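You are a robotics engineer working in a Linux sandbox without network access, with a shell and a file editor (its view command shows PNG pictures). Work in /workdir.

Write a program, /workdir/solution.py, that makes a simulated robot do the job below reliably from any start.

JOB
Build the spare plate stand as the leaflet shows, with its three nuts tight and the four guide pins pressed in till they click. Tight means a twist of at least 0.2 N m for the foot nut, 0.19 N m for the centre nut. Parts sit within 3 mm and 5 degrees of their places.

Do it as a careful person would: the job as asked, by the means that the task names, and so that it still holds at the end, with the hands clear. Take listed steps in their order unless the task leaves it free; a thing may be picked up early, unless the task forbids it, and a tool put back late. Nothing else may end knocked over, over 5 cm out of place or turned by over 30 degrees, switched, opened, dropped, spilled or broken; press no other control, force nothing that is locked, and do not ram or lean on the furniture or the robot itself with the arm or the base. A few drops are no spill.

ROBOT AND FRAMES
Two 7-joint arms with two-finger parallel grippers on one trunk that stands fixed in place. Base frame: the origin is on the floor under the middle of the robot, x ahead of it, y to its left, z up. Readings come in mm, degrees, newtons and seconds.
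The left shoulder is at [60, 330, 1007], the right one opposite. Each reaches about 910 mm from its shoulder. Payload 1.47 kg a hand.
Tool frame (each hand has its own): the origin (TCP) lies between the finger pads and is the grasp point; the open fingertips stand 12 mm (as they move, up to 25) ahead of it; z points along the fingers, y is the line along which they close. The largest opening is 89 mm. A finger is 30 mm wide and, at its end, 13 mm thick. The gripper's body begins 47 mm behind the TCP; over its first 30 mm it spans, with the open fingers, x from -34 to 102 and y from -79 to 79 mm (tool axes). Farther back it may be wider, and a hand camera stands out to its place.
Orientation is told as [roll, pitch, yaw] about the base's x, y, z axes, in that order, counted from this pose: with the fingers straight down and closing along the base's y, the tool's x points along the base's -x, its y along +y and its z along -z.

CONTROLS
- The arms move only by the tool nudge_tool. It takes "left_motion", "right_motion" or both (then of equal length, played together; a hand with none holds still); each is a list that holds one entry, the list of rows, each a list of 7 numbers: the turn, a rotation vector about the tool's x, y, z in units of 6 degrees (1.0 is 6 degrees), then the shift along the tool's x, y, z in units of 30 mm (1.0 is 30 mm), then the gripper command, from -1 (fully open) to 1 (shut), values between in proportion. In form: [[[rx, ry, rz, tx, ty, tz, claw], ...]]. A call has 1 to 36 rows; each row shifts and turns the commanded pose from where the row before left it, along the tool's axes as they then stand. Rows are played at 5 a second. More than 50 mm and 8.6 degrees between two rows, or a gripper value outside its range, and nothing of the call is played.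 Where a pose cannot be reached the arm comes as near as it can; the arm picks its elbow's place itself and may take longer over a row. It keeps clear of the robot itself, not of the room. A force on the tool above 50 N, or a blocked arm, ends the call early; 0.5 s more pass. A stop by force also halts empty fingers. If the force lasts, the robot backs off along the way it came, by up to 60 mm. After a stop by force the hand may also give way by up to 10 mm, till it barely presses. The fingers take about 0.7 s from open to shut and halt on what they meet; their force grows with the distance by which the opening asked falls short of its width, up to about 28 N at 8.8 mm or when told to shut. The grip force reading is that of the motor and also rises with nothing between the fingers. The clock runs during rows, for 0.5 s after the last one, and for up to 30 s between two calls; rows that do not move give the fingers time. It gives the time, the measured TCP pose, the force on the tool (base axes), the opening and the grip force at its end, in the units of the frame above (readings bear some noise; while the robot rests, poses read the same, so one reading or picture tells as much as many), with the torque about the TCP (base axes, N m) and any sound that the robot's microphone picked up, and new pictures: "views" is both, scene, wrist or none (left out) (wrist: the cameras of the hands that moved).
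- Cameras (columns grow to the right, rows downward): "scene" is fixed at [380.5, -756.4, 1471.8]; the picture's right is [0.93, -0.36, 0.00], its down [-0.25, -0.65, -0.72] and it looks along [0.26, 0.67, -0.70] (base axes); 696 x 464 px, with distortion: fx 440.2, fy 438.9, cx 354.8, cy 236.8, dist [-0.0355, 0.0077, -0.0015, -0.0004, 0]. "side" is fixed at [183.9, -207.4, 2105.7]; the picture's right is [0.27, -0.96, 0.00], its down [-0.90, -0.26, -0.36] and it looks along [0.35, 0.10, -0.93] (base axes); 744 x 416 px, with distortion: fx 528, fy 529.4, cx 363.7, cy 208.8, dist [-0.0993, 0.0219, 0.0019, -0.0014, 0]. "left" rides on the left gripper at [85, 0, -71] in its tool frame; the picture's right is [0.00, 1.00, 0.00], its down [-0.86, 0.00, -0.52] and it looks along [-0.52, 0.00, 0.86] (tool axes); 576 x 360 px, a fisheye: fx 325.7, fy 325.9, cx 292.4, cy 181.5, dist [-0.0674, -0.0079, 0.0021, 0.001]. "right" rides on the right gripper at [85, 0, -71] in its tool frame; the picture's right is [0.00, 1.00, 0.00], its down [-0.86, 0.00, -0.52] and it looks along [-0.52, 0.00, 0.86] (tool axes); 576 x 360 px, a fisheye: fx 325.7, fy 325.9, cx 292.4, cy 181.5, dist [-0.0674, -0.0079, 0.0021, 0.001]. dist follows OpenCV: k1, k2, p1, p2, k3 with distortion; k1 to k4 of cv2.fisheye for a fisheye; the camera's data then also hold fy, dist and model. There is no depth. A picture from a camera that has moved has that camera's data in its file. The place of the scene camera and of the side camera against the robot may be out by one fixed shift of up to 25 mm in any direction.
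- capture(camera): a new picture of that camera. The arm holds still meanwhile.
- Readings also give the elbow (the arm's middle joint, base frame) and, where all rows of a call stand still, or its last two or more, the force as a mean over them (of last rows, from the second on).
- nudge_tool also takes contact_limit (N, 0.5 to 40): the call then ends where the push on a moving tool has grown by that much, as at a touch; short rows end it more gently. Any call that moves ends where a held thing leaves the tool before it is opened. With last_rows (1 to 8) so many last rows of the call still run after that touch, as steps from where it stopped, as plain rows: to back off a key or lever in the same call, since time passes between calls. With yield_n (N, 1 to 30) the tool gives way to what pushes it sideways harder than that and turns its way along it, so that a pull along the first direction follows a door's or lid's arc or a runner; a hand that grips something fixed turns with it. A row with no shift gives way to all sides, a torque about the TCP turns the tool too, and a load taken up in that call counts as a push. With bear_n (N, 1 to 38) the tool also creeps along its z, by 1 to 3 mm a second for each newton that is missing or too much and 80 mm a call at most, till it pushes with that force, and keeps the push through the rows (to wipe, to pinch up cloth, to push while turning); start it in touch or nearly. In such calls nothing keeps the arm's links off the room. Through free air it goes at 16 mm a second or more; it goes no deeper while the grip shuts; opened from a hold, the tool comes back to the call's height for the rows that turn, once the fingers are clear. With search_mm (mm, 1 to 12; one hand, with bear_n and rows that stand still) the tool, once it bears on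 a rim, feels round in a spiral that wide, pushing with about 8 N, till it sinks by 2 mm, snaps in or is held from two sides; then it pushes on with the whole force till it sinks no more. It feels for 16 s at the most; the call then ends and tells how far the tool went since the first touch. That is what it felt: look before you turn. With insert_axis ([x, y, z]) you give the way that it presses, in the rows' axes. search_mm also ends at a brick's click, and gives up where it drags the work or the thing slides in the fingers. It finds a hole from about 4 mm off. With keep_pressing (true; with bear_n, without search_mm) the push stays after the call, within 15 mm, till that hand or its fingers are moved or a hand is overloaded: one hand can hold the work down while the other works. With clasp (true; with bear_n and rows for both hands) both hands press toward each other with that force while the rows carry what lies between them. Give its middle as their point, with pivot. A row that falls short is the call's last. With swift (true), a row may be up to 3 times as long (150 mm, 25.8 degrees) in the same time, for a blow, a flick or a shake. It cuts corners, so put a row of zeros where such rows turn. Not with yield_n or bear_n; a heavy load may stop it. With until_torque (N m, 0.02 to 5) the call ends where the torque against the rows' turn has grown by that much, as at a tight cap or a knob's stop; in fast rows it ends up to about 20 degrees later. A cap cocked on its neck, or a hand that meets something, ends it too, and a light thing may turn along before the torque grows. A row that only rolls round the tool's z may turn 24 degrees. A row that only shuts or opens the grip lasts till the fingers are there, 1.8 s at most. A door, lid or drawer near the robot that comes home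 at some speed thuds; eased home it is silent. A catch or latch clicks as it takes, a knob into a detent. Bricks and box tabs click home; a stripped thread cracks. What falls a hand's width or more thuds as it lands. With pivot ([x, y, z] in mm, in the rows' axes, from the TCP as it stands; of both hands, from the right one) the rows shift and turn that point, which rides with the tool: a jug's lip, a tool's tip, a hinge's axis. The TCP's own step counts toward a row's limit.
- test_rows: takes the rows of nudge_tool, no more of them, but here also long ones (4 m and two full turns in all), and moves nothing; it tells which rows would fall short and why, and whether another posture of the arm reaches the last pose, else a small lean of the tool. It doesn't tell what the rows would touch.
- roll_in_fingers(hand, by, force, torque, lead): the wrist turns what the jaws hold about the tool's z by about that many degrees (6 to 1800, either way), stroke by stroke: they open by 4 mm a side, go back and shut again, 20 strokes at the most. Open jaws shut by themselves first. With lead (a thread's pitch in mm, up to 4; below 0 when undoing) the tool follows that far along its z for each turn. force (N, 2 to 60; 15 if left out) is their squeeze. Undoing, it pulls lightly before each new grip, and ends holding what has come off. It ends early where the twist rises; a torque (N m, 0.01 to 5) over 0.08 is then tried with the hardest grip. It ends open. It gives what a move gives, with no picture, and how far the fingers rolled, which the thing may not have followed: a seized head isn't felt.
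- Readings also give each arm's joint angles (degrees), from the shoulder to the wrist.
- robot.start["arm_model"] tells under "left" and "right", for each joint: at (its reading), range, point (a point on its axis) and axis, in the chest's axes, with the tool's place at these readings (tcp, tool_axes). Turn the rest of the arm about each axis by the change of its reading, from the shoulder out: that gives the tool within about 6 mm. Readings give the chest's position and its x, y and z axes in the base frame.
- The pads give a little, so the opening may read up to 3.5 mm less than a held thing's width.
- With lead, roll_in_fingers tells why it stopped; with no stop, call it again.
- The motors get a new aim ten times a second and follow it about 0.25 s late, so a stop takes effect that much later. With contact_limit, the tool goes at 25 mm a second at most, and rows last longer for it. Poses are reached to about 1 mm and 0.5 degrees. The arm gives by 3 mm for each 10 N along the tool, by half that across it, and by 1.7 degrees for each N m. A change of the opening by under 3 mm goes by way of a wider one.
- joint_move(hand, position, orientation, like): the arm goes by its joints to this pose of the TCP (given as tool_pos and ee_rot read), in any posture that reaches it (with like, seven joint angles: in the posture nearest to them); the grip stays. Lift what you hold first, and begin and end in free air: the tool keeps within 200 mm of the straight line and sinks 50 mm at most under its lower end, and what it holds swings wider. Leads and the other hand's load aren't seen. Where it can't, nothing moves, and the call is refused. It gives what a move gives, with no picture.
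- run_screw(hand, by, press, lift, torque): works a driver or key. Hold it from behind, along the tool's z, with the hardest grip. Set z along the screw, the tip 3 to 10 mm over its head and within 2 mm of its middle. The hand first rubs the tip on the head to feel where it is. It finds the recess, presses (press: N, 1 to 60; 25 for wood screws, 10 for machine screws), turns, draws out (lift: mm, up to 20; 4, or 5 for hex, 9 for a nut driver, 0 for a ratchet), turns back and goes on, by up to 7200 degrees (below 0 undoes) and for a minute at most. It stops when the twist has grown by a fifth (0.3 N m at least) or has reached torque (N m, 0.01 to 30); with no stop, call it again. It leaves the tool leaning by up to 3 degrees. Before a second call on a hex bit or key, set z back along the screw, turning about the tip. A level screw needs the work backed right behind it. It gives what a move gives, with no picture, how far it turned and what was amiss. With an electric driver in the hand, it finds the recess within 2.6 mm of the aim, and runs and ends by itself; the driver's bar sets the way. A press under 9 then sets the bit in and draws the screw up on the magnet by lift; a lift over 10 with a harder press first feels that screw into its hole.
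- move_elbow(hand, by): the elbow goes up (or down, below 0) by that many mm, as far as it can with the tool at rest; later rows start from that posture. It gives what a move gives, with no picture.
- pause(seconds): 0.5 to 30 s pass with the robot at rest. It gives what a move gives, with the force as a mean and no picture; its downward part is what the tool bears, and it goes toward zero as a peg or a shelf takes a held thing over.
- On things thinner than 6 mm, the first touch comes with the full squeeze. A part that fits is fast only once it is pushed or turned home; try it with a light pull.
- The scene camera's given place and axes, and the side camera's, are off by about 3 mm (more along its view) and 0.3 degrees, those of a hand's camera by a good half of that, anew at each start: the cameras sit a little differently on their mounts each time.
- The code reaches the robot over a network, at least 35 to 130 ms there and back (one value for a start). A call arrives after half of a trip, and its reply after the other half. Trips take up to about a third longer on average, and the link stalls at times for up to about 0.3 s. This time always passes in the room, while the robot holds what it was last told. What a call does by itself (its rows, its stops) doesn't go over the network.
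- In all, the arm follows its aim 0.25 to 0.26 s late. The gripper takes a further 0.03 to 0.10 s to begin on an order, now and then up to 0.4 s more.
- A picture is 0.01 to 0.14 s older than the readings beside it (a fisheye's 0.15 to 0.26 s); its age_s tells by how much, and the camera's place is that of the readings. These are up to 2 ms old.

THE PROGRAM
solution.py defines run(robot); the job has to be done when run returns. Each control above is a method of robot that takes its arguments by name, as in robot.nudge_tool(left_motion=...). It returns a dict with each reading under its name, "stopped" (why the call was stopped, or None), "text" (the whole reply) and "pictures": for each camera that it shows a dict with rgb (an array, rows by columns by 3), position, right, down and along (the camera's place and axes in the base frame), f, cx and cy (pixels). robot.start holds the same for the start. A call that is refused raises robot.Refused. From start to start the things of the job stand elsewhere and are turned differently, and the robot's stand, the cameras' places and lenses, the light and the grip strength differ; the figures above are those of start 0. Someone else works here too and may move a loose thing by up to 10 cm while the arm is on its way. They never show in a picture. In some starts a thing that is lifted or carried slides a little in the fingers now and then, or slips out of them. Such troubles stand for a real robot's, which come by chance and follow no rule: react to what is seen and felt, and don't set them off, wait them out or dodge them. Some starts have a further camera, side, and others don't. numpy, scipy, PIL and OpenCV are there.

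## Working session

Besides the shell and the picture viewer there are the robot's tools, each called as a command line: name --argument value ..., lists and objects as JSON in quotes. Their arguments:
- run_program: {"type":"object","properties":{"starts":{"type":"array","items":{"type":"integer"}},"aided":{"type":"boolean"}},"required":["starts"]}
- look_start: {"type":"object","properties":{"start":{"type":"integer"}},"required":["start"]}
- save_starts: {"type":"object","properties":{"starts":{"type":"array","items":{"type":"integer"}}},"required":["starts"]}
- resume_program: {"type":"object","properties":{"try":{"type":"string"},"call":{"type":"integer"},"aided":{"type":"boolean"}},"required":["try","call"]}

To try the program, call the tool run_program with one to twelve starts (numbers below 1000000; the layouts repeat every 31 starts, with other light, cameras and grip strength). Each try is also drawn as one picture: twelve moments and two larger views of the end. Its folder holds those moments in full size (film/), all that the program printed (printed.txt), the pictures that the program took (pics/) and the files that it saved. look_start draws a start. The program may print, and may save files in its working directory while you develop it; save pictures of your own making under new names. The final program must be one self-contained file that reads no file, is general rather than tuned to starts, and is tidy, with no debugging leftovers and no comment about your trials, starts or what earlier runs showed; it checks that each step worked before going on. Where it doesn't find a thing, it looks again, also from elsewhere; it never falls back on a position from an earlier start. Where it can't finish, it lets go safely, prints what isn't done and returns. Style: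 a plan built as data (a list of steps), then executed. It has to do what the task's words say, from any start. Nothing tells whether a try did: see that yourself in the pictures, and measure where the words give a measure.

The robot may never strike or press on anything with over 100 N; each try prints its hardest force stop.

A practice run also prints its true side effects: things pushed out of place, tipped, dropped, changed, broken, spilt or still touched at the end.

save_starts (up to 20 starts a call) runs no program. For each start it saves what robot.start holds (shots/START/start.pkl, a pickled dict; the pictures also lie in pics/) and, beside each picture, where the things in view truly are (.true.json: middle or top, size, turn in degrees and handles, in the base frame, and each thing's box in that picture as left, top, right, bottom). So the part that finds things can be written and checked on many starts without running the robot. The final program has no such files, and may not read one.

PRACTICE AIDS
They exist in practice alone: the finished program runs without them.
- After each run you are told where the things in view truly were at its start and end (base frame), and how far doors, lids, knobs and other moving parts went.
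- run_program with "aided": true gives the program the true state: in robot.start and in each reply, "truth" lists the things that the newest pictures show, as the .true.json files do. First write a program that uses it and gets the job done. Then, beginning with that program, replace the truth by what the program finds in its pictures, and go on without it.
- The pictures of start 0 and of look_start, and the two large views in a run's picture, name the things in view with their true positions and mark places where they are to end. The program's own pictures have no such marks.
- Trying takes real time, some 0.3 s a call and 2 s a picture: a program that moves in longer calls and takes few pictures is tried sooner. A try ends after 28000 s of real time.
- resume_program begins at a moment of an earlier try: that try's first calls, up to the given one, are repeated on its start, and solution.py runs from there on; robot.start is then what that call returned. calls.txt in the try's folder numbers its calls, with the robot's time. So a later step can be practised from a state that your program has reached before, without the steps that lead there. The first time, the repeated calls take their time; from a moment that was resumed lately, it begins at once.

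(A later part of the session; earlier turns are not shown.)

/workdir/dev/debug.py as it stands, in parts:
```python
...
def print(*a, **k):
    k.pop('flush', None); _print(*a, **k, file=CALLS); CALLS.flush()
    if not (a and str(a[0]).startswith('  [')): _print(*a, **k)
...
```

run_program --starts '[164,165,166,167,168,169,170,171,172,173,174,185]'

```text
start 164: the program ran to its end; ended at 1517 s after 725 calls; force stops 0; side effects: none; picture: runs/042_start164/film.png
truly, at the start (base frame, mm): stand column middle [654.0, 266.0, 808.0], turned -179.0 degrees; stand slide middle [446.0, 210.0, 785.0], turned 10.0 degrees; nest carrier middle [420.0, -215.0, 760.0], turned -90.0 degrees; nest rail middle [409.0, 408.0, 748.0], turned -95.0 degrees; nest rail middle [500.0, 406.0, 748.0], turned -80.0 degrees; foot nut middle [597.0, 123.0, 748.0], turned 103.0 degrees; foot nut middle [708.0, 126.0, 748.0], turned 129.0 degrees; centre nut middle [519.0, -165.0, 746.0], turned 2.0 degrees; guide pin middle [511.0, -367.0, 759.0], turned 96.0 degrees; guide pin middle [359.0, -333.0, 759.0], turned 111.0 degrees; guide pin middle [453.0, -489.0, 759.0], turned -34.0 degrees; guide pin middle [339.0, -191.0, 759.0], turned 105.0 degrees; stand base middle [430.0, 25.0, 757.0], turned -90.0 degrees; leaflet middle [652.0, -170.0, 873.0], turned -88.0 degrees; wooden rest middle [420.0, -215.0, 746.0], turned -90.0 degrees; parts holder middle [430.0, -380.0, 748.0], turned -90.0 degrees
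truly, at the end (base frame, mm): stand column middle [430.0, 26.0, 821.0], turned 90.0 degrees; stand slide middle [430.0, 26.0, 879.0], turned -90.0 degrees; nest carrier middle [430.0, 26.0, 911.0], turned -90.0 degrees; nest rail middle [399.0, 26.0, 921.0], turned 89.0 degrees; nest rail middle [461.0, 26.0, 921.0], turned -91.0 degrees; foot nut middle [429.0, 103.0, 767.0], turned 146.0 degrees; foot nut middle [430.0, -53.0, 767.0], turned 157.0 degrees; centre nut middle [430.0, 26.0, 919.0], turned -18.0 degrees; guide pin middle [379.0, -36.0, 925.0], turned -54.0 degrees; guide pin middle [481.0, 88.0, 925.0], turned 19.0 degrees; guide pin middle [480.0, -36.0, 925.0], turned -49.0 degrees; guide pin middle [380.0, 88.0, 925.0], turned -15.0 degrees; tin lid middle [330.0, 638.0, 757.0], turned -90.0 degrees; steriliser tin middle [330.0, 852.0, 758.0], turned -90.0 degrees
The stand is built.

start 165: the program ran to its end; ended at 1437 s after 702 calls; force stops 0; side effects: none; picture: runs/042_start165/film.png
truly, at the start (base frame, mm): stand column middle [702.0, 26.0, 808.0], turned 94.0 degrees; stand slide middle [468.0, 102.0, 785.0], turned 87.0 degrees; nest carrier middle [516.0, -309.0, 760.0], turned 104.0 degrees; nest rail middle [550.0, 242.0, 748.0], turned -171.0 degrees; nest rail middle [712.0, 249.0, 748.0], turned 155.0 degrees; foot nut middle [648.0, -154.0, 748.0], turned -123.0 degrees; foot nut middle [578.0, 79.0, 748.0], turned -18.0 degrees; centre nut middle [433.0, -155.0, 746.0], turned -178.0 degrees; guide pin middle [621.0, -366.0, 759.0], turned -148.0 degrees; guide pin middle [598.0, -502.0, 759.0], turned -10.0 degrees; guide pin middle [655.0, -233.0, 759.0], turned -126.0 degrees; guide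 pin middle [464.0, -447.0, 759.0], turned -19.0 degrees; stand base middle [530.0, -75.0, 757.0], turned -90.0 degrees; wooden rest middle [491.0, -303.0, 746.0], turned -102.0 degrees; parts holder middle [530.0, -480.0, 748.0], turned -90.0 degrees
truly, at the end (base frame, mm): stand column middle [530.0, -75.0, 821.0], turned 90.0 degrees; stand slide middle [531.0, -75.0, 879.0], turned 90.0 degrees; nest carrier middle [531.0, -75.0, 911.0], turned 90.0 degrees; nest rail middle [500.0, -74.0, 921.0], turned 90.0 degrees; nest rail middle [561.0, -75.0, 921.0], turned 90.0 degrees; foot nut middle [530.0, -153.0, 767.0], turned 8.0 degrees; foot nut middle [530.0, 3.0, 767.0], turned -5.0 degrees; centre nut middle [531.0, -75.0, 919.0], turned -136.0 degrees; guide pin middle [582.0, -13.0, 925.0], turned -133.0 degrees; guide pin middle [581.0, -137.0, 925.0], turned -10.0 degrees; guide pin middle [481.0, -12.0, 925.0], turned -22.0 degrees; guide pin middle [480.0, -136.0, 925.0], turned 10.0 degrees; tin lid middle [430.0, 538.0, 757.0], turned -90.0 degrees; steriliser tin middle [430.0, 752.0, 758.0], turned -90.0 degrees
The stand is built.

start 166: the program ran to its end; ended at 1617 s after 758 calls; force stops 0; side effects: none; picture: runs/042_start166/film.png
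truly, at the start (base frame, mm): stand column middle [683.0, 257.0, 808.0], turned -88.0 degrees; stand slide middle [619.0, 70.0, 785.0], turned -138.0 degrees; nest carrier middle [516.0, -220.0, 756.0], turned -4.0 degrees; nest rail middle [432.0, 333.0, 748.0], turned -60.0 degrees; nest rail middle [550.0, 318.0, 748.0], turned 159.0 degrees; foot nut middle [762.0, -1.0, 748.0], turned -162.0 degrees; foot nut middle [526.0, 249.0, 748.0], turned 165.0 degrees; centre nut middle [440.0, 232.0, 746.0], turned 48.0 degrees; guide pin middle [527.0, -498.0, 759.0], turned 42.0 degrees; guide pin middle [571.0, -62.0, 759.0], turned -157.0 degrees; guide pin middle [383.0, -342.0, 759.0], turned 49.0 degrees; guide pin middle [393.0, -399.0, 759.0], turned -58.0 degrees; stand base middle [480.0, 25.0, 757.0], turned -90.0 degrees; wooden rest middle [493.0, -225.0, 746.0], turned -75.0 degrees; tin lid middle [380.0, 638.0, 757.0], turned -90.0 degrees; leaflet middle [734.0, -265.0, 873.0], turned -90.0 degrees
truly, at the end (base frame, mm): stand column middle [480.0, 25.0, 821.0], turned -90.0 degrees; stand slide middle [480.0, 26.0, 879.0], turned -90.0 degrees; nest carrier middle [480.0, 25.0, 911.0], turned -90.0 degrees; nest rail middle [449.0, 26.0, 921.0], turned -90.0 degrees; nest rail middle [511.0, 25.0, 921.0], turned 90.0 degrees; foot nut middle [480.0, -53.0, 767.0], turned -18.0 degrees; foot nut middle [480.0, 103.0, 767.0], turned -107.0 degrees; centre nut middle [480.0, 26.0, 919.0], turned 14.0 degrees; guide pin middle [430.0, 87.0, 925.0], turned -139.0 degrees; guide pin middle [531.0, 87.0, 925.0], turned -140.0 degrees; guide pin middle [430.0, -37.0, 925.0], turned -49.0 degrees; guide pin middle [530.0, -37.0, 924.0], turned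 -58.0 degrees; tin lid middle [380.0, 638.0, 757.0], turned -90.0 degrees
put the slide in the column: the part slipped out of the left hand
The stand is built.

start 167: the program ran to its end; ended at 1502 s after 730 calls; force stops 0; side effects: none; picture: runs/042_start167/film.png
truly, at the start (base frame, mm): stand column middle [799.0, 261.0, 808.0], turned -5.0 degrees; stand slide middle [576.0, 161.0, 785.0], turned 87.0 degrees; nest carrier middle [596.0, -239.0, 760.0], turned 85.0 degrees; nest rail middle [471.0, 282.0, 748.0], turned 85.0 degrees; nest rail middle [608.0, 283.0, 748.0], turned -76.0 degrees; foot nut middle [745.0, 132.0, 748.0], turned 73.0 degrees; foot nut middle [688.0, 29.0, 748.0], turned -108.0 degrees; centre nut middle [837.0, 1.0, 746.0], turned 28.0 degrees; guide pin middle [499.0, -226.0, 759.0], turned 5.0 degrees; guide pin middle [602.0, -349.0, 759.0], turned -136.0 degrees; guide pin middle [495.0, -475.0, 759.0], turned 38.0 degrees; guide pin middle [697.0, -214.0, 759.0], turned 66.0 degrees; stand base middle [580.0, -25.0, 757.0], turned -90.0 degrees; wooden rest middle [570.0, -258.0, 746.0], turned -98.0 degrees
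truly, at the end (base frame, mm): stand column middle [578.0, -24.0, 821.0], turned -89.0 degrees; stand slide middle [578.0, -24.0, 879.0], turned 91.0 degrees; nest carrier middle [579.0, -24.0, 911.0], turned 91.0 degrees; nest rail middle [610.0, -24.0, 921.0], turned 91.0 degrees; nest rail middle [547.0, -25.0, 921.0], turned -89.0 degrees; foot nut middle [577.0, 53.0, 767.0], turned 40.0 degrees; foot nut middle [579.0, -103.0, 767.0], turned -6.0 degrees; centre nut middle [578.0, -24.0, 919.0], turned -7.0 degrees; guide pin middle [528.0, 37.0, 925.0], turned 21.0 degrees; guide pin middle [529.0, -87.0, 925.0], turned 164.0 degrees; guide pin middle [630.0, -86.0, 925.0], turned 39.0 degrees; guide pin middle [628.0, 38.0, 924.0], turned 66.0 degrees; tin lid middle [480.0, 588.0, 757.0], turned -90.0 degrees
The stand is built.

start 168: the program ran to its end; ended at 1542 s after 704 calls; force stops 0; side effects: none; picture: runs/042_start168/film.png
truly, at the start (base frame, mm): stand column middle [748.0, 246.0, 808.0], turned 132.0 degrees; stand slide middle [466.0, 213.0, 785.0], turned -115.0 degrees; nest carrier middle [467.0, -184.0, 756.0], turned -170.0 degrees; nest rail middle [542.0, 374.0, 748.0], turned -86.0 degrees; nest rail middle [613.0, 234.0, 748.0], turned -108.0 degrees; foot nut middle [735.0, 102.0, 748.0], turned 165.0 degrees; foot nut middle [635.0, -20.0, 748.0], turned 168.0 degrees; centre nut middle [602.0, -168.0, 746.0], turned -15.0 degrees; guide pin middle [659.0, -315.0, 759.0], turned 137.0 degrees; guide pin middle [455.0, -303.0, 759.0], turned 125.0 degrees; guide pin middle [635.0, -357.0, 759.0], turned 75.0 degrees; guide pin middle [536.0, -492.0, 759.0], turned 175.0 degrees; stand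 base middle [530.0, 25.0, 757.0], turned -90.0 degrees; wooden rest middle [486.0, -175.0, 746.0], turned -87.0 degrees
truly, at the end (base frame, mm): stand column middle [528.0, 26.0, 821.0], turned 90.0 degrees; stand slide middle [529.0, 26.0, 879.0], turned 90.0 degrees; nest carrier middle [529.0, 25.0, 911.0], turned 90.0 degrees; nest rail middle [560.0, 25.0, 921.0], turned 90.0 degrees; nest rail middle [498.0, 26.0, 921.0], turned 90.0 degrees; foot nut middle [529.0, -53.0, 767.0], turned -28.0 degrees; foot nut middle [528.0, 103.0, 767.0], turned -24.0 degrees; centre nut middle [529.0, 26.0, 919.0], turned -14.0 degrees; guide pin middle [579.0, 87.0, 924.0], turned 167.0 degrees; guide pin middle [479.0, 88.0, 924.0], turned 155.0 degrees; guide pin middle [478.0, -36.0, 925.0], turned -76.0 degrees; guide pin middle [578.0, -37.0, 924.0], turned 174.0 degrees; tin lid middle [430.0, 638.0, 757.0], turned -90.0 degrees
The stand is built.

start 169: the program ran to its end; ended at 1428 s after 660 calls; force stops 0; side effects: none; picture: runs/042_start169/film.png
truly, at the start (base frame, mm): stand column middle [734.0, 87.0, 808.0], turned -4.0 degrees; stand slide middle [574.0, 202.0, 785.0], turned 108.0 degrees; nest carrier middle [495.0, -324.0, 760.0], turned -85.0 degrees; nest rail middle [431.0, 143.0, 748.0], turned 106.0 degrees; nest rail middle [678.0, 340.0, 748.0], turned -2.0 degrees; foot nut middle [599.0, -306.0, 748.0], turned 14.0 degrees; foot nut middle [791.0, 197.0, 748.0], turned -79.0 degrees; centre nut middle [523.0, 102.0, 746.0], turned -154.0 degrees; guide pin middle [456.0, -539.0, 759.0], turned -127.0 degrees; guide pin middle [608.0, -468.0, 759.0], turned 89.0 degrees; guide pin middle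 [439.0, -199.0, 759.0], turned 62.0 degrees; guide pin middle [612.0, -378.0, 759.0], turned -98.0 degrees; leaflet middle [784.0, -365.0, 873.0], turned -90.0 degrees; wooden rest middle [495.0, -324.0, 746.0], turned -85.0 degrees; stand base middle [530.0, -75.0, 757.0], turned -90.0 degrees; parts holder middle [530.0, -480.0, 748.0], turned -90.0 degrees
truly, at the end (base frame, mm): stand column middle [530.0, -76.0, 821.0], turned -90.0 degrees; stand slide middle [530.0, -75.0, 879.0], turned 90.0 degrees; nest carrier middle [530.0, -75.0, 911.0], turned -90.0 degrees; nest rail middle [499.0, -75.0, 921.0], turned 90.0 degrees; nest rail middle [561.0, -75.0, 921.0], turned -91.0 degrees; foot nut middle [530.0, 3.0, 767.0], turned 57.0 degrees; foot nut middle [529.0, -153.0, 767.0], turned 23.0 degrees; centre nut middle [530.0, -75.0, 919.0], turned 173.0 degrees; guide pin middle [580.0, -138.0, 925.0], turned -97.0 degrees; guide pin middle [479.0, -137.0, 925.0], turned 134.0 degrees; guide pin middle [480.0, -13.0, 925.0], turned -34.0 degrees; guide pin middle [580.0, -14.0, 924.0], turned -86.0 degrees; tin lid middle [430.0, 538.0, 757.0], turned -90.0 degrees; steriliser tin middle [430.0, 752.0, 758.0], turned -90.0 degrees
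The stand is built.

start 170: the program ran to its end; ended at 1633 s after 761 calls; force stops 0; side effects: none; picture: runs/042_start170/film.png
truly, at the start (base frame, mm): stand column middle [521.0, 331.0, 808.0], turned -92.0 degrees; stand slide middle [524.0, 158.0, 785.0], turned -169.0 degrees; nest carrier middle [582.0, -294.0, 760.0], turned -81.0 degrees; nest rail middle [562.0, 69.0, 748.0], turned -177.0 degrees; nest rail middle [642.0, 284.0, 748.0], turned -93.0 degrees; foot nut middle [752.0, 269.0, 748.0], turned 74.0 degrees; foot nut middle [774.0, -77.0, 748.0], turned 4.0 degrees; centre nut middle [706.0, 71.0, 746.0], turned 169.0 degrees; guide pin middle [660.0, -533.0, 759.0], turned -167.0 degrees; guide pin middle [688.0, -380.0, 759.0], turned -30.0 degrees; guide pin middle [574.0, -570.0, 759.0], turned 80.0 degrees; guide pin middle [521.0, -411.0, 759.0], turned 85.0 degrees; stand base middle [580.0, -75.0, 757.0], turned -90.0 degrees; wooden rest middle [582.0, -294.0, 746.0], turned -81.0 degrees; parts holder middle [580.0, -480.0, 748.0], turned -90.0 degrees
truly, at the end (base frame, mm): stand column middle [579.0, -74.0, 821.0], turned 91.0 degrees; stand slide middle [580.0, -74.0, 879.0], turned 91.0 degrees; nest carrier middle [580.0, -74.0, 911.0], turned 91.0 degrees; nest rail middle [611.0, -74.0, 921.0], turned 90.0 degrees; nest rail middle [549.0, -74.0, 921.0], turned -90.0 degrees; foot nut middle [579.0, -153.0, 767.0], turned 38.0 degrees; foot nut middle [578.0, 3.0, 767.0], turned -87.0 degrees; centre nut middle [580.0, -74.0, 919.0], turned 121.0 degrees; guide pin middle [530.0, -136.0, 924.0], turned -137.0 degrees; guide pin middle [629.0, -11.0, 924.0], turned -15.0 degrees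; guide pin middle [631.0, -135.0, 924.0], turned 95.0 degrees; guide pin middle [529.0, -12.0, 924.0], turned -80.0 degrees; tin lid middle [480.0, 538.0, 757.0], turned -90.0 degrees; steriliser tin middle [480.0, 752.0, 758.0], turned -90.0 degrees
The stand is built.

start 171: the program ran to its end; ended at 1681 s after 791 calls; force stops 0; side effects: none; picture: runs/042_start171/film.png
truly, at the start (base frame, mm): stand column middle [675.0, 238.0, 808.0], turned -3.0 degrees; stand slide middle [716.0, 26.0, 785.0], turned -11.0 degrees; nest carrier middle [557.0, -340.0, 760.0], turned -89.0 degrees; nest rail middle [545.0, 306.0, 748.0], turned -177.0 degrees; nest rail middle [542.0, 117.0, 748.0], turned 96.0 degrees; foot nut middle [634.0, 109.0, 748.0], turned -36.0 degrees; foot nut middle [653.0, -331.0, 748.0], turned -68.0 degrees; centre nut middle [830.0, -41.0, 746.0], turned 35.0 degrees; guide pin middle [479.0, -230.0, 759.0], turned -74.0 degrees; guide pin middle [561.0, -644.0, 759.0], turned -49.0 degrees; guide pin middle [662.0, -506.0, 759.0], turned 44.0 degrees; guide pin middle [481.0, -475.0, 759.0], turned 72.0 degrees; wooden rest middle [557.0, -340.0, 746.0], turned -89.0 degrees; stand base middle [580.0, -125.0, 757.0], turned -90.0 degrees; parts holder middle [580.0, -530.0, 748.0], turned -90.0 degrees; leaflet middle [806.0, -388.0, 873.0], turned -90.0 degrees
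truly, at the end (base frame, mm): stand column middle [579.0, -124.0, 821.0], turned -90.0 degrees; stand slide middle [580.0, -124.0, 879.0], turned -90.0 degrees; nest carrier middle [580.0, -124.0, 911.0], turned 90.0 degrees; nest rail middle [611.0, -124.0, 921.0], turned 90.0 degrees; nest rail middle [549.0, -124.0, 921.0], turned 90.0 degrees; foot nut middle [580.0, -47.0, 767.0], turned -20.0 degrees; foot nut middle [580.0, -203.0, 767.0], turned 117.0 degrees; centre nut middle [580.0, -124.0, 919.0], turned -26.0 degrees; guide pin middle [530.0, -62.0, 924.0], turned 106.0 degrees; guide pin middle [630.0, -186.0, 925.0], turned -48.0 degrees; guide pin middle [529.0, -186.0, 925.0], turned 73.0 degrees; guide pin middle [630.0, -62.0, 924.0], turned 102.0 degrees; steriliser tin middle [480.0, 702.0, 758.0], turned -90.0 degrees; tin lid middle [480.0, 488.0, 757.0], turned -90.0 degrees
put the slide in the column: the part slipped out of the left hand
The stand is built.

start 172: the program ran to its end; ended at 1783 s after 902 calls; force stops 0; side effects: none; picture: runs/042_start172/film.png
truly, at the start (base frame, mm): stand column middle [777.0, 323.0, 808.0], turned -136.0 degrees; stand slide middle [687.0, 129.0, 785.0], turned 36.0 degrees; nest carrier middle [506.0, -196.0, 760.0], turned -106.0 degrees; nest rail middle [523.0, 348.0, 748.0], turned 8.0 degrees; nest rail middle [533.0, 228.0, 748.0], turned 54.0 degrees; foot nut middle [633.0, 402.0, 748.0], turned 148.0 degrees; foot nut middle [635.0, -137.0, 748.0], turned -129.0 degrees; centre nut middle [762.0, 45.0, 746.0], turned 72.0 degrees; guide pin middle [454.0, -370.0, 759.0], turned 90.0 degrees; guide pin middle [430.0, -463.0, 759.0], turned 6.0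 degrees; guide pin middle [436.0, -319.0, 759.0], turned 19.0 degrees; guide pin middle [613.0, -232.0, 759.0], turned -95.0 degrees; wooden rest middle [506.0, -196.0, 746.0], turned -106.0 degrees; stand base middle [530.0, 25.0, 757.0], turned -90.0 degrees; parts holder middle [530.0, -380.0, 748.0], turned -90.0 degrees; leaflet middle [783.0, -254.0, 873.0], turned -90.0 degrees
truly, at the end (base frame, mm): stand column middle [528.0, 26.0, 821.0], turned 91.0 degrees; stand slide middle [528.0, 26.0, 879.0], turned -89.0 degrees; nest carrier middle [528.0, 26.0, 911.0], turned -89.0 degrees; nest rail middle [497.0, 25.0, 921.0], turned -89.0 degrees; nest rail middle [559.0, 26.0, 921.0], turned -89.0 degrees; foot nut middle [530.0, -53.0, 767.0], turned 38.0 degrees; foot nut middle [526.0, 103.0, 767.0], turned -126.0 degrees; centre nut middle [528.0, 26.0, 919.0], turned 63.0 degrees; guide pin middle [478.0, -37.0, 925.0], turned -70.0 degrees; guide pin middle [579.0, -36.0, 924.0], turned 7.0 degrees; guide pin middle [577.0, 88.0, 925.0], turned -161.0 degrees; guide pin middle [477.0, 87.0, 925.0], turned 55.0 degrees; tin lid middle [430.0, 638.0, 757.0], turned -90.0 degrees
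set the column on the base: the column has shifted in the hand and does not go into its place
lay rail 1: the part slipped out of the left hand
lay rail 1: the part slipped out of the left hand
lay rail 1: the rail's width shows that it lies another way up
lay rail 2: the part slipped out of the left hand
lay rail 2: the part slipped out of the left hand
The stand is built.

start 173: the program ran to its end; ended at 1446 s after 710 calls; force stops 0; side effects: none; picture: runs/042_start173/film.png
truly, at the start (base frame, mm): stand column middle [754.0, 388.0, 808.0], turned -62.0 degrees; stand slide middle [676.0, 217.0, 785.0], turned -47.0 degrees; nest carrier middle [541.0, -182.0, 760.0], turned -71.0 degrees; nest rail middle [508.0, 287.0, 748.0], turned -7.0 degrees; nest rail middle [476.0, 460.0, 748.0], turned -52.0 degrees; foot nut middle [652.0, 35.0, 748.0], turned 177.0 degrees; foot nut middle [430.0, -7.0, 748.0], turned 170.0 degrees; centre nut middle [725.0, 24.0, 746.0], turned 173.0 degrees; guide pin middle [491.0, -65.0, 759.0], turned 147.0 degrees; guide pin middle [630.0, -352.0, 759.0], turned -126.0 degrees; guide pin middle [641.0, -407.0, 759.0], turned 124.0 degrees; guide pin middle [524.0, -406.0, 759.0], turned -135.0 degrees; stand base middle [530.0, 75.0, 757.0], turned -90.0 degrees; wooden rest middle [520.0, -165.0, 746.0], turned -90.0 degrees; parts holder middle [530.0, -330.0, 748.0], turned -90.0 degrees
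truly, at the end (base frame, mm): stand column middle [529.0, 75.0, 821.0], turned -89.0 degrees; stand slide middle [529.0, 75.0, 879.0], turned -89.0 degrees; nest carrier middle [530.0, 75.0, 911.0], turned -90.0 degrees; nest rail middle [498.0, 75.0, 921.0], turned -90.0 degrees; nest rail middle [560.0, 76.0, 921.0], turned -90.0 degrees; foot nut middle [528.0, 153.0, 767.0], turned -169.0 degrees; foot nut middle [529.0, -3.0, 767.0], turned -133.0 degrees; centre nut middle [529.0, 75.0, 919.0], turned 146.0 degrees; guide pin middle [479.0, 137.0, 925.0], turned 101.0 degrees; guide pin middle [579.0, 138.0, 925.0], turned -94.0 degrees; guide pin middle [580.0, 14.0, 924.0], turned 116.0 degrees; guide pin middle [480.0, 13.0, 925.0], turned 61.0 degrees; tin lid middle [430.0, 688.0, 757.0], turned -90.0 degrees
put the slide in the column: the part slipped out of the left hand
The stand is built.

start 174: the program ran to its end; ended at 1569 s after 706 calls; force stops 0; side effects: none; picture: runs/042_start174/film.png
truly, at the start (base frame, mm): stand column middle [715.0, 173.0, 808.0], turned -81.0 degrees; stand slide middle [491.0, 119.0, 785.0], turned -143.0 degrees; nest carrier middle [456.0, -315.0, 760.0], turned -95.0 degrees; nest rail middle [539.0, 300.0, 748.0], turned 167.0 degrees; nest rail middle [445.0, 280.0, 748.0], turned 95.0 degrees; foot nut middle [416.0, -124.0, 748.0], turned -93.0 degrees; foot nut middle [743.0, -49.0, 748.0], turned -16.0 degrees; centre nut middle [554.0, -231.0, 746.0], turned 95.0 degrees; guide pin middle [626.0, -536.0, 759.0], turned 177.0 degrees; guide pin middle [623.0, -467.0, 759.0], turned 162.0 degrees; guide pin middle [615.0, -357.0, 759.0], turned 77.0 degrees; guide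 pin middle [632.0, -259.0, 759.0], turned 26.0 degrees; stand base middle [530.0, -75.0, 757.0], turned -90.0 degrees; wooden rest middle [485.0, -290.0, 746.0], turned -91.0 degrees; parts holder middle [530.0, -480.0, 748.0], turned -90.0 degrees; leaflet middle [768.0, -326.0, 873.0], turned -90.0 degrees
truly, at the end (base frame, mm): stand column middle [529.0, -75.0, 821.0], turned -90.0 degrees; stand slide middle [529.0, -75.0, 879.0], turned 89.0 degrees; nest carrier middle [529.0, -75.0, 911.0], turned -91.0 degrees; nest rail middle [559.0, -75.0, 921.0], turned 89.0 degrees; nest rail middle [498.0, -74.0, 921.0], turned 89.0 degrees; foot nut middle [529.0, 3.0, 767.0], turned 66.0 degrees; foot nut middle [529.0, -153.0, 767.0], turned 82.0 degrees; centre nut middle [529.0, -75.0, 919.0], turned 58.0 degrees; guide pin middle [578.0, -138.0, 924.0], turned 161.0 degrees; guide pin middle [478.0, -136.0, 925.0], turned -169.0 degrees; guide pin middle [580.0, -13.0, 924.0], turned 91.0 degrees; guide pin middle [479.0, -12.0, 925.0], turned 147.0 degrees; tin lid middle [430.0, 538.0, 757.0], turned -90.0 degrees; steriliser tin middle [430.0, 752.0, 758.0], turned -90.0 degrees
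The stand is built.

start 185: the program ran to its end; ended at 1355 s after 642 calls; force stops 0; side effects: none; picture: runs/042_start185/film.png
truly, at the start (base frame, mm): stand column middle [591.0, 362.0, 808.0], turned 108.0 degrees; stand slide middle [691.0, 55.0, 785.0], turned -79.0 degrees; nest carrier middle [399.0, -220.0, 760.0], turned -82.0 degrees; nest rail middle [446.0, 200.0, 748.0], turned 18.0 degrees; nest rail middle [389.0, 305.0, 748.0], turned -78.0 degrees; foot nut middle [604.0, 94.0, 748.0], turned -18.0 degrees; foot nut middle [699.0, 203.0, 748.0], turned -27.0 degrees; centre nut middle [331.0, 16.0, 746.0], turned -62.0 degrees; guide pin middle [365.0, -354.0, 759.0], turned -52.0 degrees; guide pin middle [487.0, -492.0, 759.0], turned 105.0 degrees; guide pin middle [501.0, -446.0, 759.0], turned -72.0 degrees; guide pin middle [536.0, -233.0, 759.0], turned 52.0 degrees; wooden rest middle [399.0, -220.0, 746.0], turned -82.0 degrees; stand base middle [430.0, 25.0, 757.0], turned -90.0 degrees; parts holder middle [430.0, -380.0, 748.0], turned -90.0 degrees; leaflet middle [672.0, -293.0, 873.0], turned -90.0 degrees
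truly, at the end (base frame, mm): stand column middle [429.0, 26.0, 821.0], turned 90.0 degrees; stand slide middle [430.0, 26.0, 879.0], turned -90.0 degrees; nest carrier middle [430.0, 27.0, 911.0], turned -90.0 degrees; nest rail middle [399.0, 27.0, 921.0], turned -90.0 degrees; nest rail middle [461.0, 27.0, 921.0], turned -90.0 degrees; foot nut middle [429.0, 103.0, 767.0], turned -170.0 degrees; foot nut middle [430.0, -53.0, 767.0], turned 136.0 degrees; centre nut middle [430.0, 26.0, 919.0], turned 56.0 degrees; guide pin middle [479.0, 88.0, 925.0], turned 127.0 degrees; guide pin middle [480.0, -36.0, 925.0], turned 106.0 degrees; guide pin middle [379.0, -35.0, 925.0], turned 124.0 degrees; guide pin middle [380.0, 89.0, 924.0], turned 82.0 degrees; tin lid middle [330.0, 638.0, 757.0], turned -90.0 degrees; steriliser tin middle [330.0, 852.0, 758.0], turned -90.0 degrees
The stand is built.
```

View /workdir/runs/042_start172/film.png

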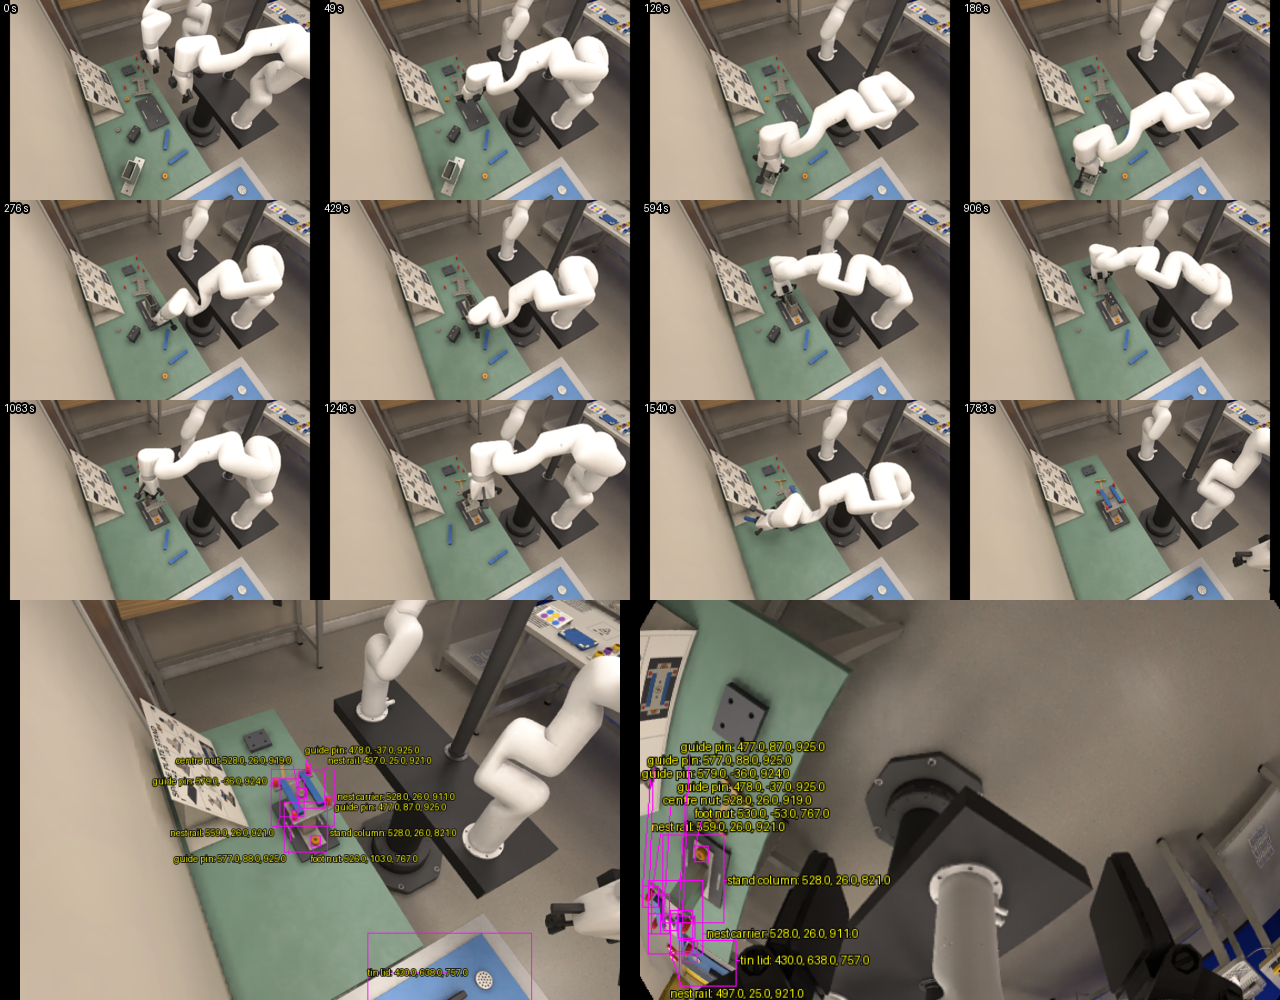

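```bash
cd /workdir && cmp solution.py dev/final_v2.py && echo same; ls runs/042_start172 runs/042_start172/film; head -c 1500 runs/042_start172/calls.txt; echo; for s in 164 165 166 167 168 169 170 171 172 173 174 185; do echo $s $(grep -ci "click" runs/042_start$s/calls.txt) $(grep -ci "thud" runs/042_start$s/calls.txt) $(grep -ci "crack" runs/042_start$s/calls.txt); done
```

```text
same
runs/042_start172:
calls.txt
film
film.png
pics
printed.txt
solution.py

runs/042_start172/film:
00_0s.png
01_49s.png
02_126s.png
03_186s.png
04_276s.png
05_429s.png
06_594s.png
07_906s.png
08_1063s.png
09_1246s.png
10_1540s.png
11_1783s.png
1 3.8 s joint_move
2 4.9 s pause
3 4.9 s capture
4 8.9 s joint_move
5 9.9 s pause
6 10.0 s capture
7 21.6 s nudge_tool
8 23.4 s nudge_tool
9 24.5 s pause
10 24.6 s capture
11 26.6 s nudge_tool
12 27.7 s pause
13 27.7 s capture
14 30.0 s nudge_tool
15 31.1 s pause
16 31.2 s capture
17 33.3 s nudge_tool
18 34.4 s pause
19 34.5 s capture
20 37.0 s nudge_tool
21 38.0 s pause
22 38.1 s capture
23 41.7 s nudge_tool
24 42.8 s pause
25 42.9 s capture
26 48.7 s nudge_tool
27 49.8 s pause
28 49.9 s capture
29 57.0 s nudge_tool
30 60.0 s nudge_tool
31 61.1 s pause
32 61.1 s capture
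33 63.2 s nudge_tool
34 64.3 s pause
35 64.4 s capture
36 66.8 s nudge_tool
37 67.8 s pause
38 67.9 s capture
39 70.3 s nudge_tool
40 71.4 s pause
41 71.5 s capture
42 75.3 s nudge_tool
43 76.4 s pause
44 76.5 s capture
45 82.6 s nudge_tool
46 83.7 s move_elbow
47 84.8 s pause
48 84.8 s capture
49 112.7 s nudge_tool
50 117.9 s nudge_tool
51 119.0 s pause
52 119.1 s capture
53 121.0 s nudge_tool
54 123.4 s nudge_tool
55 124.5 s pause
56 124.5 s capture
57 125.6 s nudge_tool
58 127.5 s nudge_tool
59 128.5 s pause
60 128.6 s capture
61 130.1 s nudge_tool
62 136.0 s nudge_tool
63 137.0 s move_elbow
64 138.2 s pause
65 138.3 s capture
66 140.4 s nudge_tool
67 141.5 s pause
68 141.6 s capture
69 142.8 s nudge_tool
70 143.5 s nudge_tool
71 144.3 s nudge_tool
72 145.7 s nudge_tool
73 147.2 s nudge_tool
74 149.4 s nudge_tool
75 150.4 s nudge_tool
76 152.6 s nudge_tool
77 153.4 s nudge_tool
78 154.6 s nudge_tool
79 155
164 0 0 0
165 0 0 0
166 0 0 0
167 0 0 0
168 0 0 0
169 0 0 0
170 0 0 0
171 0 0 0
172 0 0 0
173 0 0 0
174 0 0 0
185 0 0 0
```

```bash
cd /workdir && cat > /tmp/chk.py <<'EOF'
import numpy as np
E={164:dict(c=(430,26,821,90),sl=(430,26,879,-90),ca=(430,26,911,-90),r=[(399,26,921,89),(461,26,921,-91)],f=[(429,103,767),(430,-53,767)],n=(430,26,919),p=[(379,-36,925),(481,88,925),(480,-36,925),(380,88,925)]),
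165:dict(c=(530,-75,821,90),sl=(531,-75,879,90),ca=(531,-75,911,90),r=[(500,-74,921,90),(561,-75,921,90)],f=[(530,-153,767),(530,3,767)],n=(531,-75,919),p=[(582,-13,925),(581,-137,925),(481,-12,925),(480,-136,925)]),
166:dict(c=(480,25,821,-90),sl=(480,26,879,-90),ca=(480,25,911,-90),r=[(449,26,921,-90),(511,25,921,90)],f=[(480,-53,767),(480,103,767)],n=(480,26,919),p=[(430,87,925),(531,87,925),(430,-37,925),(530,-37,924)]),
167:dict(c=(578,-24,821,-89),sl=(578,-24,879,91),ca=(579,-24,911,91),r=[(610,-24,921,91),(547,-25,921,-89)],f=[(577,53,767),(579,-103,767)],n=(578,-24,919),p=[(528,37,925),(529,-87,925),(630,-86,925),(628,38,924)]),
168:dict(c=(528,26,821,90),sl=(529,26,879,90),ca=(529,25,911,90),r=[(560,25,921,90),(498,26,921,90)],f=[(529,-53,767),(528,103,767)],n=(529,26,919),p=[(579,87,924),(479,88,924),(478,-36,925),(578,-37,924)]),
169:dict(c=(530,-76,821,-90),sl=(530,-75,879,90),ca=(530,-75,911,-90),r=[(499,-75,921,90),(561,-75,921,-91)],f=[(530,3,767),(529,-153,767)],n=(530,-75,919),p=[(580,-138,925),(479,-137,925),(480,-13,925),(580,-14,924)]),
170:dict(c=(579,-74,821,91),sl=(580,-74,879,91),ca=(580,-74,911,91),r=[(611,-74,921,90),(549,-74,921,-90)],f=[(579,-153,767),(578,3,767)],n=(580,-74,919),p=[(530,-136,924),(629,-11,924),(631,-135,924),(529,-12,924)]),
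171:dict(c=(579,-124,821,-90),sl=(580,-124,879,-90),ca=(580,-124,911,90),r=[(611,-124,921,90),(549,-124,921,90)],f=[(580,-47,767),(580,-203,767)],n=(580,-124,919),p=[(530,-62,924),(630,-186,925),(529,-186,925),(630,-62,924)]),
172:dict(c=(528,26,821,91),sl=(528,26,879,-89),ca=(528,26,911,-89),r=[(497,25,921,-89),(559,26,921,-89)],f=[(530,-53,767),(526,103,767)],n=(528,26,919),p=[(478,-37,925),(579,-36,924),(577,88,925),(477,87,925)]),
173:dict(c=(529,75,821,-89),sl=(529,75,879,-89),ca=(530,75,911,-90),r=[(498,75,921,-90),(560,76,921,-90)],f=[(528,153,767),(529,-3,767)],n=(529,75,919),p=[(479,137,925),(579,138,925),(580,14,924),(480,13,925)]),
174:dict(c=(529,-75,821,-90),sl=(529,-75,879,89),ca=(529,-75,911,-91),r=[(559,-75,921,89),(498,-74,921,89)],f=[(529,3,767),(529,-153,767)],n=(529,-75,919),p=[(578,-138,924),(478,-136,925),(580,-13,924),(479,-12,925)]),
185:dict(c=(429,26,821,90),sl=(430,26,879,-90),ca=(430,27,911,-90),r=[(399,27,921,-90),(461,27,921,-90)],f=[(429,103,767),(430,-53,767)],n=(430,26,919),p=[(479,88,925),(480,-36,925),(379,-35,925),(380,89,924)])}
for s,e in E.items():
    c=np.array(e['c'][:2],float); a=np.radians((e['c'][3]%180)-90)
    R=np.array([[np.cos(a),np.sin(a)],[-np.sin(a),np.cos(a)]])
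    def d(p,n): 
        q=np.abs(R@(np.array(p[:2])-c)); return np.linalg.norm(np.r_[q,p[2]]-n)
    errs=[d(e['sl'],(0,0,879)),d(e['ca'],(0,0,911)),d(e['n'],(0,0,919))]+[d(r,(31,0,921)) for r in e['r']]+[d(f,(0,78,767)) for f in e['f']]+[d(p,(50,62,924.5)) for p in e['p']]
    ang=[abs((t[3]-e['c'][3]+90)%180-90) for t in [e['sl'],e['ca']]+e['r']]
    print(s,'worst %.1f mm, %d deg'%(max(errs),max(ang)))
EOF
python /tmp/chk.py; grep -n -i "click\|twist\|TIGHT" solution.py | head -50; grep -n -i "open(\|truth\|pickle\|imwrite\|imread\|np.load\|np.save" solution.py; sed -n 1,30p solution.py; tail -120 solution.py
```

```text
164 worst 1.4 mm, 1 deg
165 worst 2.1 mm, 0 deg
166 worst 1.1 mm, 0 deg
167 worst 1.5 mm, 0 deg
168 worst 1.5 mm, 0 deg
169 worst 1.5 mm, 1 deg
170 worst 1.7 mm, 1 deg
171 worst 1.4 mm, 0 deg
172 worst 1.2 mm, 0 deg
173 worst 1.5 mm, 1 deg
174 worst 1.5 mm, 1 deg
185 worst 1.5 mm, 0 deg
45:def twist(amounts):
480:            return pivot @ twist(amounts) @ inv(pivot) @ start
499:            view.mount = twist(amounts[3:])
503:    return twist(amounts[3:]), place(amounts), support
692:        self.clicks = 0
699:        self.clicks += any(sound in self.reply["text"].partition("heard:")[2] for sound in ("snap", "click"))
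1147:    """How tight it is to come down to each pose, close, open and rise again: 0 with room to spare, infinite if impossible."""
1276:def plan_twist(bench, thing):
1285:                best = Move(thing, hand, grip, inv(thing.pose) @ start @ grip.pose, thing.pose, cost + grip.cost, "twist")
1302:        return plan_twist(bench, thing)
1320:    return plan_staging(bench, thing, lambda: can_lift(later, thing, 4)) or plan_twist(bench, thing)
1496:        """Brings an arm that has twisted itself back to its usual posture, high above the table."""
1667:                pose, support = refine(kind, pivot @ twist(change) @ inv(pivot) @ expected, [view], others, freedom, WIDE, pivot)
1728:        arm, thing, parent, clicks = self.arm, self.load, self.parent_of(seat), self.arm.clicks
1755:                if arm.clicks == clicks and height() < highest:
1757:                if arm.clicks > clicks:
1780:        """Checks by sight whether a part sits in a seat, and notes it if so. A pin that has not clicked counts as loose."""
1809:        if move.purpose in ("twist", "drag"):
1925:    def tighten(self, seat):
1926:        """Turns a nut down stroke by stroke. Once it resists, goes on in small steps until the twist reads high enough."""
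1947:                raise Trouble(f"the {seat.kind.name} does not get tight")
1950:                twists = self.turn_in_steps(axis, min(plan.first - plan.last, 60))
1951:                firm, resists = firm + sum(twist > seat.torque + 0.02 for twist in twists), max(twists) > 0.15
1969:        """Grips a nut and turns it 5 degrees at a time, giving way to sideways force. Returns the twist after each step."""
1970:        arm, twists = self.arm, []
1974:            twists.append(arm.torque_about(axis))
1975:        return twists
2002:    ("tighten the first foot nut", Job.tighten, FOOT_NUT_SEATS[0]),
2004:    ("tighten the second foot nut", Job.tighten, FOOT_NUT_SEATS[1]),
2009:    ("tighten the centre nut", Job.tighten, CENTRE_NUT_SEAT),
"""Builds the spare plate stand from the leaflet.

The hand cameras find the parts and keep a model of the table up to date, a
planner picks a hand, a grasp and a clear path for each part, and the steps of
PLAN are carried out in order, each checked before the next one begins.
Lengths are in mm, angles in degrees, poses are 4 x 4 matrices in the base frame.
"""
import contextlib
import functools
import itertools
import math
from dataclasses import dataclass, field, replace

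import cv2
import numpy as np
from numpy.linalg import inv, norm
from scipy.spatial.transform import Rotation

HANDS = ("left", "right")
TABLE = 740.0


class Trouble(Exception):
    """Something did not go as planned."""


class Bump(Trouble):
    """An arm ran into something."""


            strokes = [plan_strokes(self.bench, seat.kind, self.place_of(seat), self.seated.get(seat)) for seat in seats]
            return all(stroke and stroke.first - stroke.last > 45 for stroke in strokes)

        for _ in range(4):
            self.search()
            move = not roomy() and plan_clearing(self.bench, [self.place_of(seat)[:3, 3] for seat in seats], roomy)
            if not move:
                return
            self.carry_out(move)

    def fetch(self, *kinds):
        """Brings nearer those parts of these kinds that the finished stand would put out of reach."""
        for _ in range(5):
            self.search()
            moves = (plan_fetching(self.bench, thing) for kind in kinds for thing in self.bench.all(kind, loose=True))
            move = next(filter(None, moves), None)
            if not move:
                return
            self.carry_out(move)

    def tighten(self, seat):
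        """Turns a nut down stroke by stroke. Once it resists, goes on in small steps until the twist reads high enough."""
        self.make_room(seat)
        nut = self.seated[seat]
        plan = plan_strokes(self.bench, seat.kind, self.place_of(seat), nut)
        if plan is None:
            raise Trouble(f"there is no room to turn the {seat.kind.name}")
        arm, opening = self.use(plan.hand), plan.grip.opening

        def sweep(start, end):
            return [frame(self.place_of(seat)[:3, 3] + (0, 0, STROKE_LIFT), yaw) @ plan.grip.pose
                    for yaw in np.linspace(start, end, math.ceil(abs(start - end) / 6) + 1)]

        self.travel(raised(sweep(plan.entry, plan.first)[0], 25), opening)
        self.sight_stand(arm.look(), self.parent_of(seat))
        stroke, axis = sweep(plan.first, plan.last), self.place_of(seat)[:3, 3]
        if arm.feel(sweep(plan.entry, plan.first)[0], 8):
            raise Trouble(f"the hand met something on its way down to the {seat.kind.name}")
        arm.follow(sweep(plan.entry, plan.first))
        turns, resists, firm = 0.0, False, 0
        while firm < 3:
            if turns > seat.proud + 4:
                raise Trouble(f"the {seat.kind.name} does not get tight")
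            start = None
            if resists:
                twists = self.turn_in_steps(axis, min(plan.first - plan.last, 60))
                firm, resists = firm + sum(twist > seat.torque + 0.02 for twist in twists), max(twists) > 0.15
            else:
                stopped = arm.play(stroke[:1] + stroke, [opening] + [0] * len(stroke), until_torque=0.22)
                resists, start = stopped or arm.torque_about(axis) > 0.12 or turns > seat.proud + 1, None if stopped else stroke[-1]
            here = plan.first + wrap(tool_angles(arm.pose)[0] - plan.first)
            turns += max(plan.first - here, 10) / 360
            back = [arm.pose if start is None else start] + sweep(here, plan.first if firm < 3 else plan.entry)[1:]
            arm.follow(back, [opening] * len(back), start)
            arm.raise_elbow()
        self.withdraw()
        view, nut.pose = arm.look(), self.place_of(seat)
        self.sight_stand(view)
        pose, support = refine(nut.kind, raised(nut.pose, 2), [view], self.bench.solids(nut), (1, 1, 3, 0, 0, 0), WIDE)
        if support > 0.6 and pose[2, 3] - nut.place[2] > seat.proud - 1.5:
            raise Trouble(f"the {seat.kind.name} is stiff but not down on its seat")
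        self.fast.add(seat)

    def turn_in_steps(self, axis, angle):
        """Grips a nut and turns it 5 degrees at a time, giving way to sideways force. Returns the twist after each step."""
        arm, twists = self.arm, []
        arm.grip(0)
        for _ in range(round(angle / 5)):
            arm.follow([shifted(turned(arm.pose, axis, -5), arm.force * GIVE)])
            twists.append(arm.torque_about(axis))
        return twists

    def inspect(self, *seats):
        """Looks at the finished stand and fits again whichever of these parts is out of its place."""
        views = self.close_views(self.base.place)
        self.sight_stand(views[1], self.parent_of(seats[0]))
        for seat in seats:
            if seat in self.seated:
                self.bench.forget(self.seated.pop(seat))
                self.confirm(seat, views)
            self.fit(seat)


COLUMN_SEAT = Seat(COLUMN, BASE, (0, 0, 13), 21)
FOOT_NUT_SEATS = [Seat(FOOT_NUT, BASE, (x, y, 19), 15, 6, 0.2) for x, y in pair(78)]
SLIDE_SEAT = Seat(SLIDE, COLUMN, (0, 0, 81), 55)
CARRIER_SEAT = Seat(CARRIER, SLIDE, (0, 0, 68), 23)
CENTRE_NUT_SEAT = Seat(CENTRE_NUT, SLIDE, (0, 0, 78), 13, 6.5, 0.19)
RAIL_SEATS = [Seat(RAIL, CARRIER, (0, y, 10), 7) for y in (31.5, -31.5)]
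PIN_SEATS = [Seat(PIN, CARRIER, (x, y, 2), 8, 4) for x, y in corners(62, 50)]

PLAN = [
    ("find the base", Job.find_base),
    ("find the parts", Job.survey),
    ("set the column on the base", Job.fit, COLUMN_SEAT),
    ("make room for the foot nuts", Job.make_room, *FOOT_NUT_SEATS),
    ("put on the first foot nut", Job.fit, FOOT_NUT_SEATS[0]),
    ("tighten the first foot nut", Job.tighten, FOOT_NUT_SEATS[0]),
    ("put on the second foot nut", Job.fit, FOOT_NUT_SEATS[1]),
    ("tighten the second foot nut", Job.tighten, FOOT_NUT_SEATS[1]),
    ("put the slide in the column", Job.fit, SLIDE_SEAT),
    ("bring far parts nearer", Job.fetch, CENTRE_NUT, RAIL, PIN),
    ("lay the carrier on the slide", Job.fit, CARRIER_SEAT),
    ("put on the centre nut", Job.fit, CENTRE_NUT_SEAT),
    ("tighten the centre nut", Job.tighten, CENTRE_NUT_SEAT),
    *((f"lay rail {number}", Job.fit, seat) for number, seat in enumerate(RAIL_SEATS, 1)),
    *((f"press in guide pin {number}", Job.fit, seat) for number, seat in enumerate(PIN_SEATS, 1)),
    ("check the rails and pins", Job.inspect, *RAIL_SEATS, *PIN_SEATS),
    ("take the hands away", Job.park),
]


def run(robot):
    job = Job(robot)
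    for number, step in enumerate(PLAN):
        if not job.attempt(*step):
            job.give_up()
            print("Not done:", ", ".join(title for title, *_ in PLAN[number:]))
            return
    print("The stand is built.")
```

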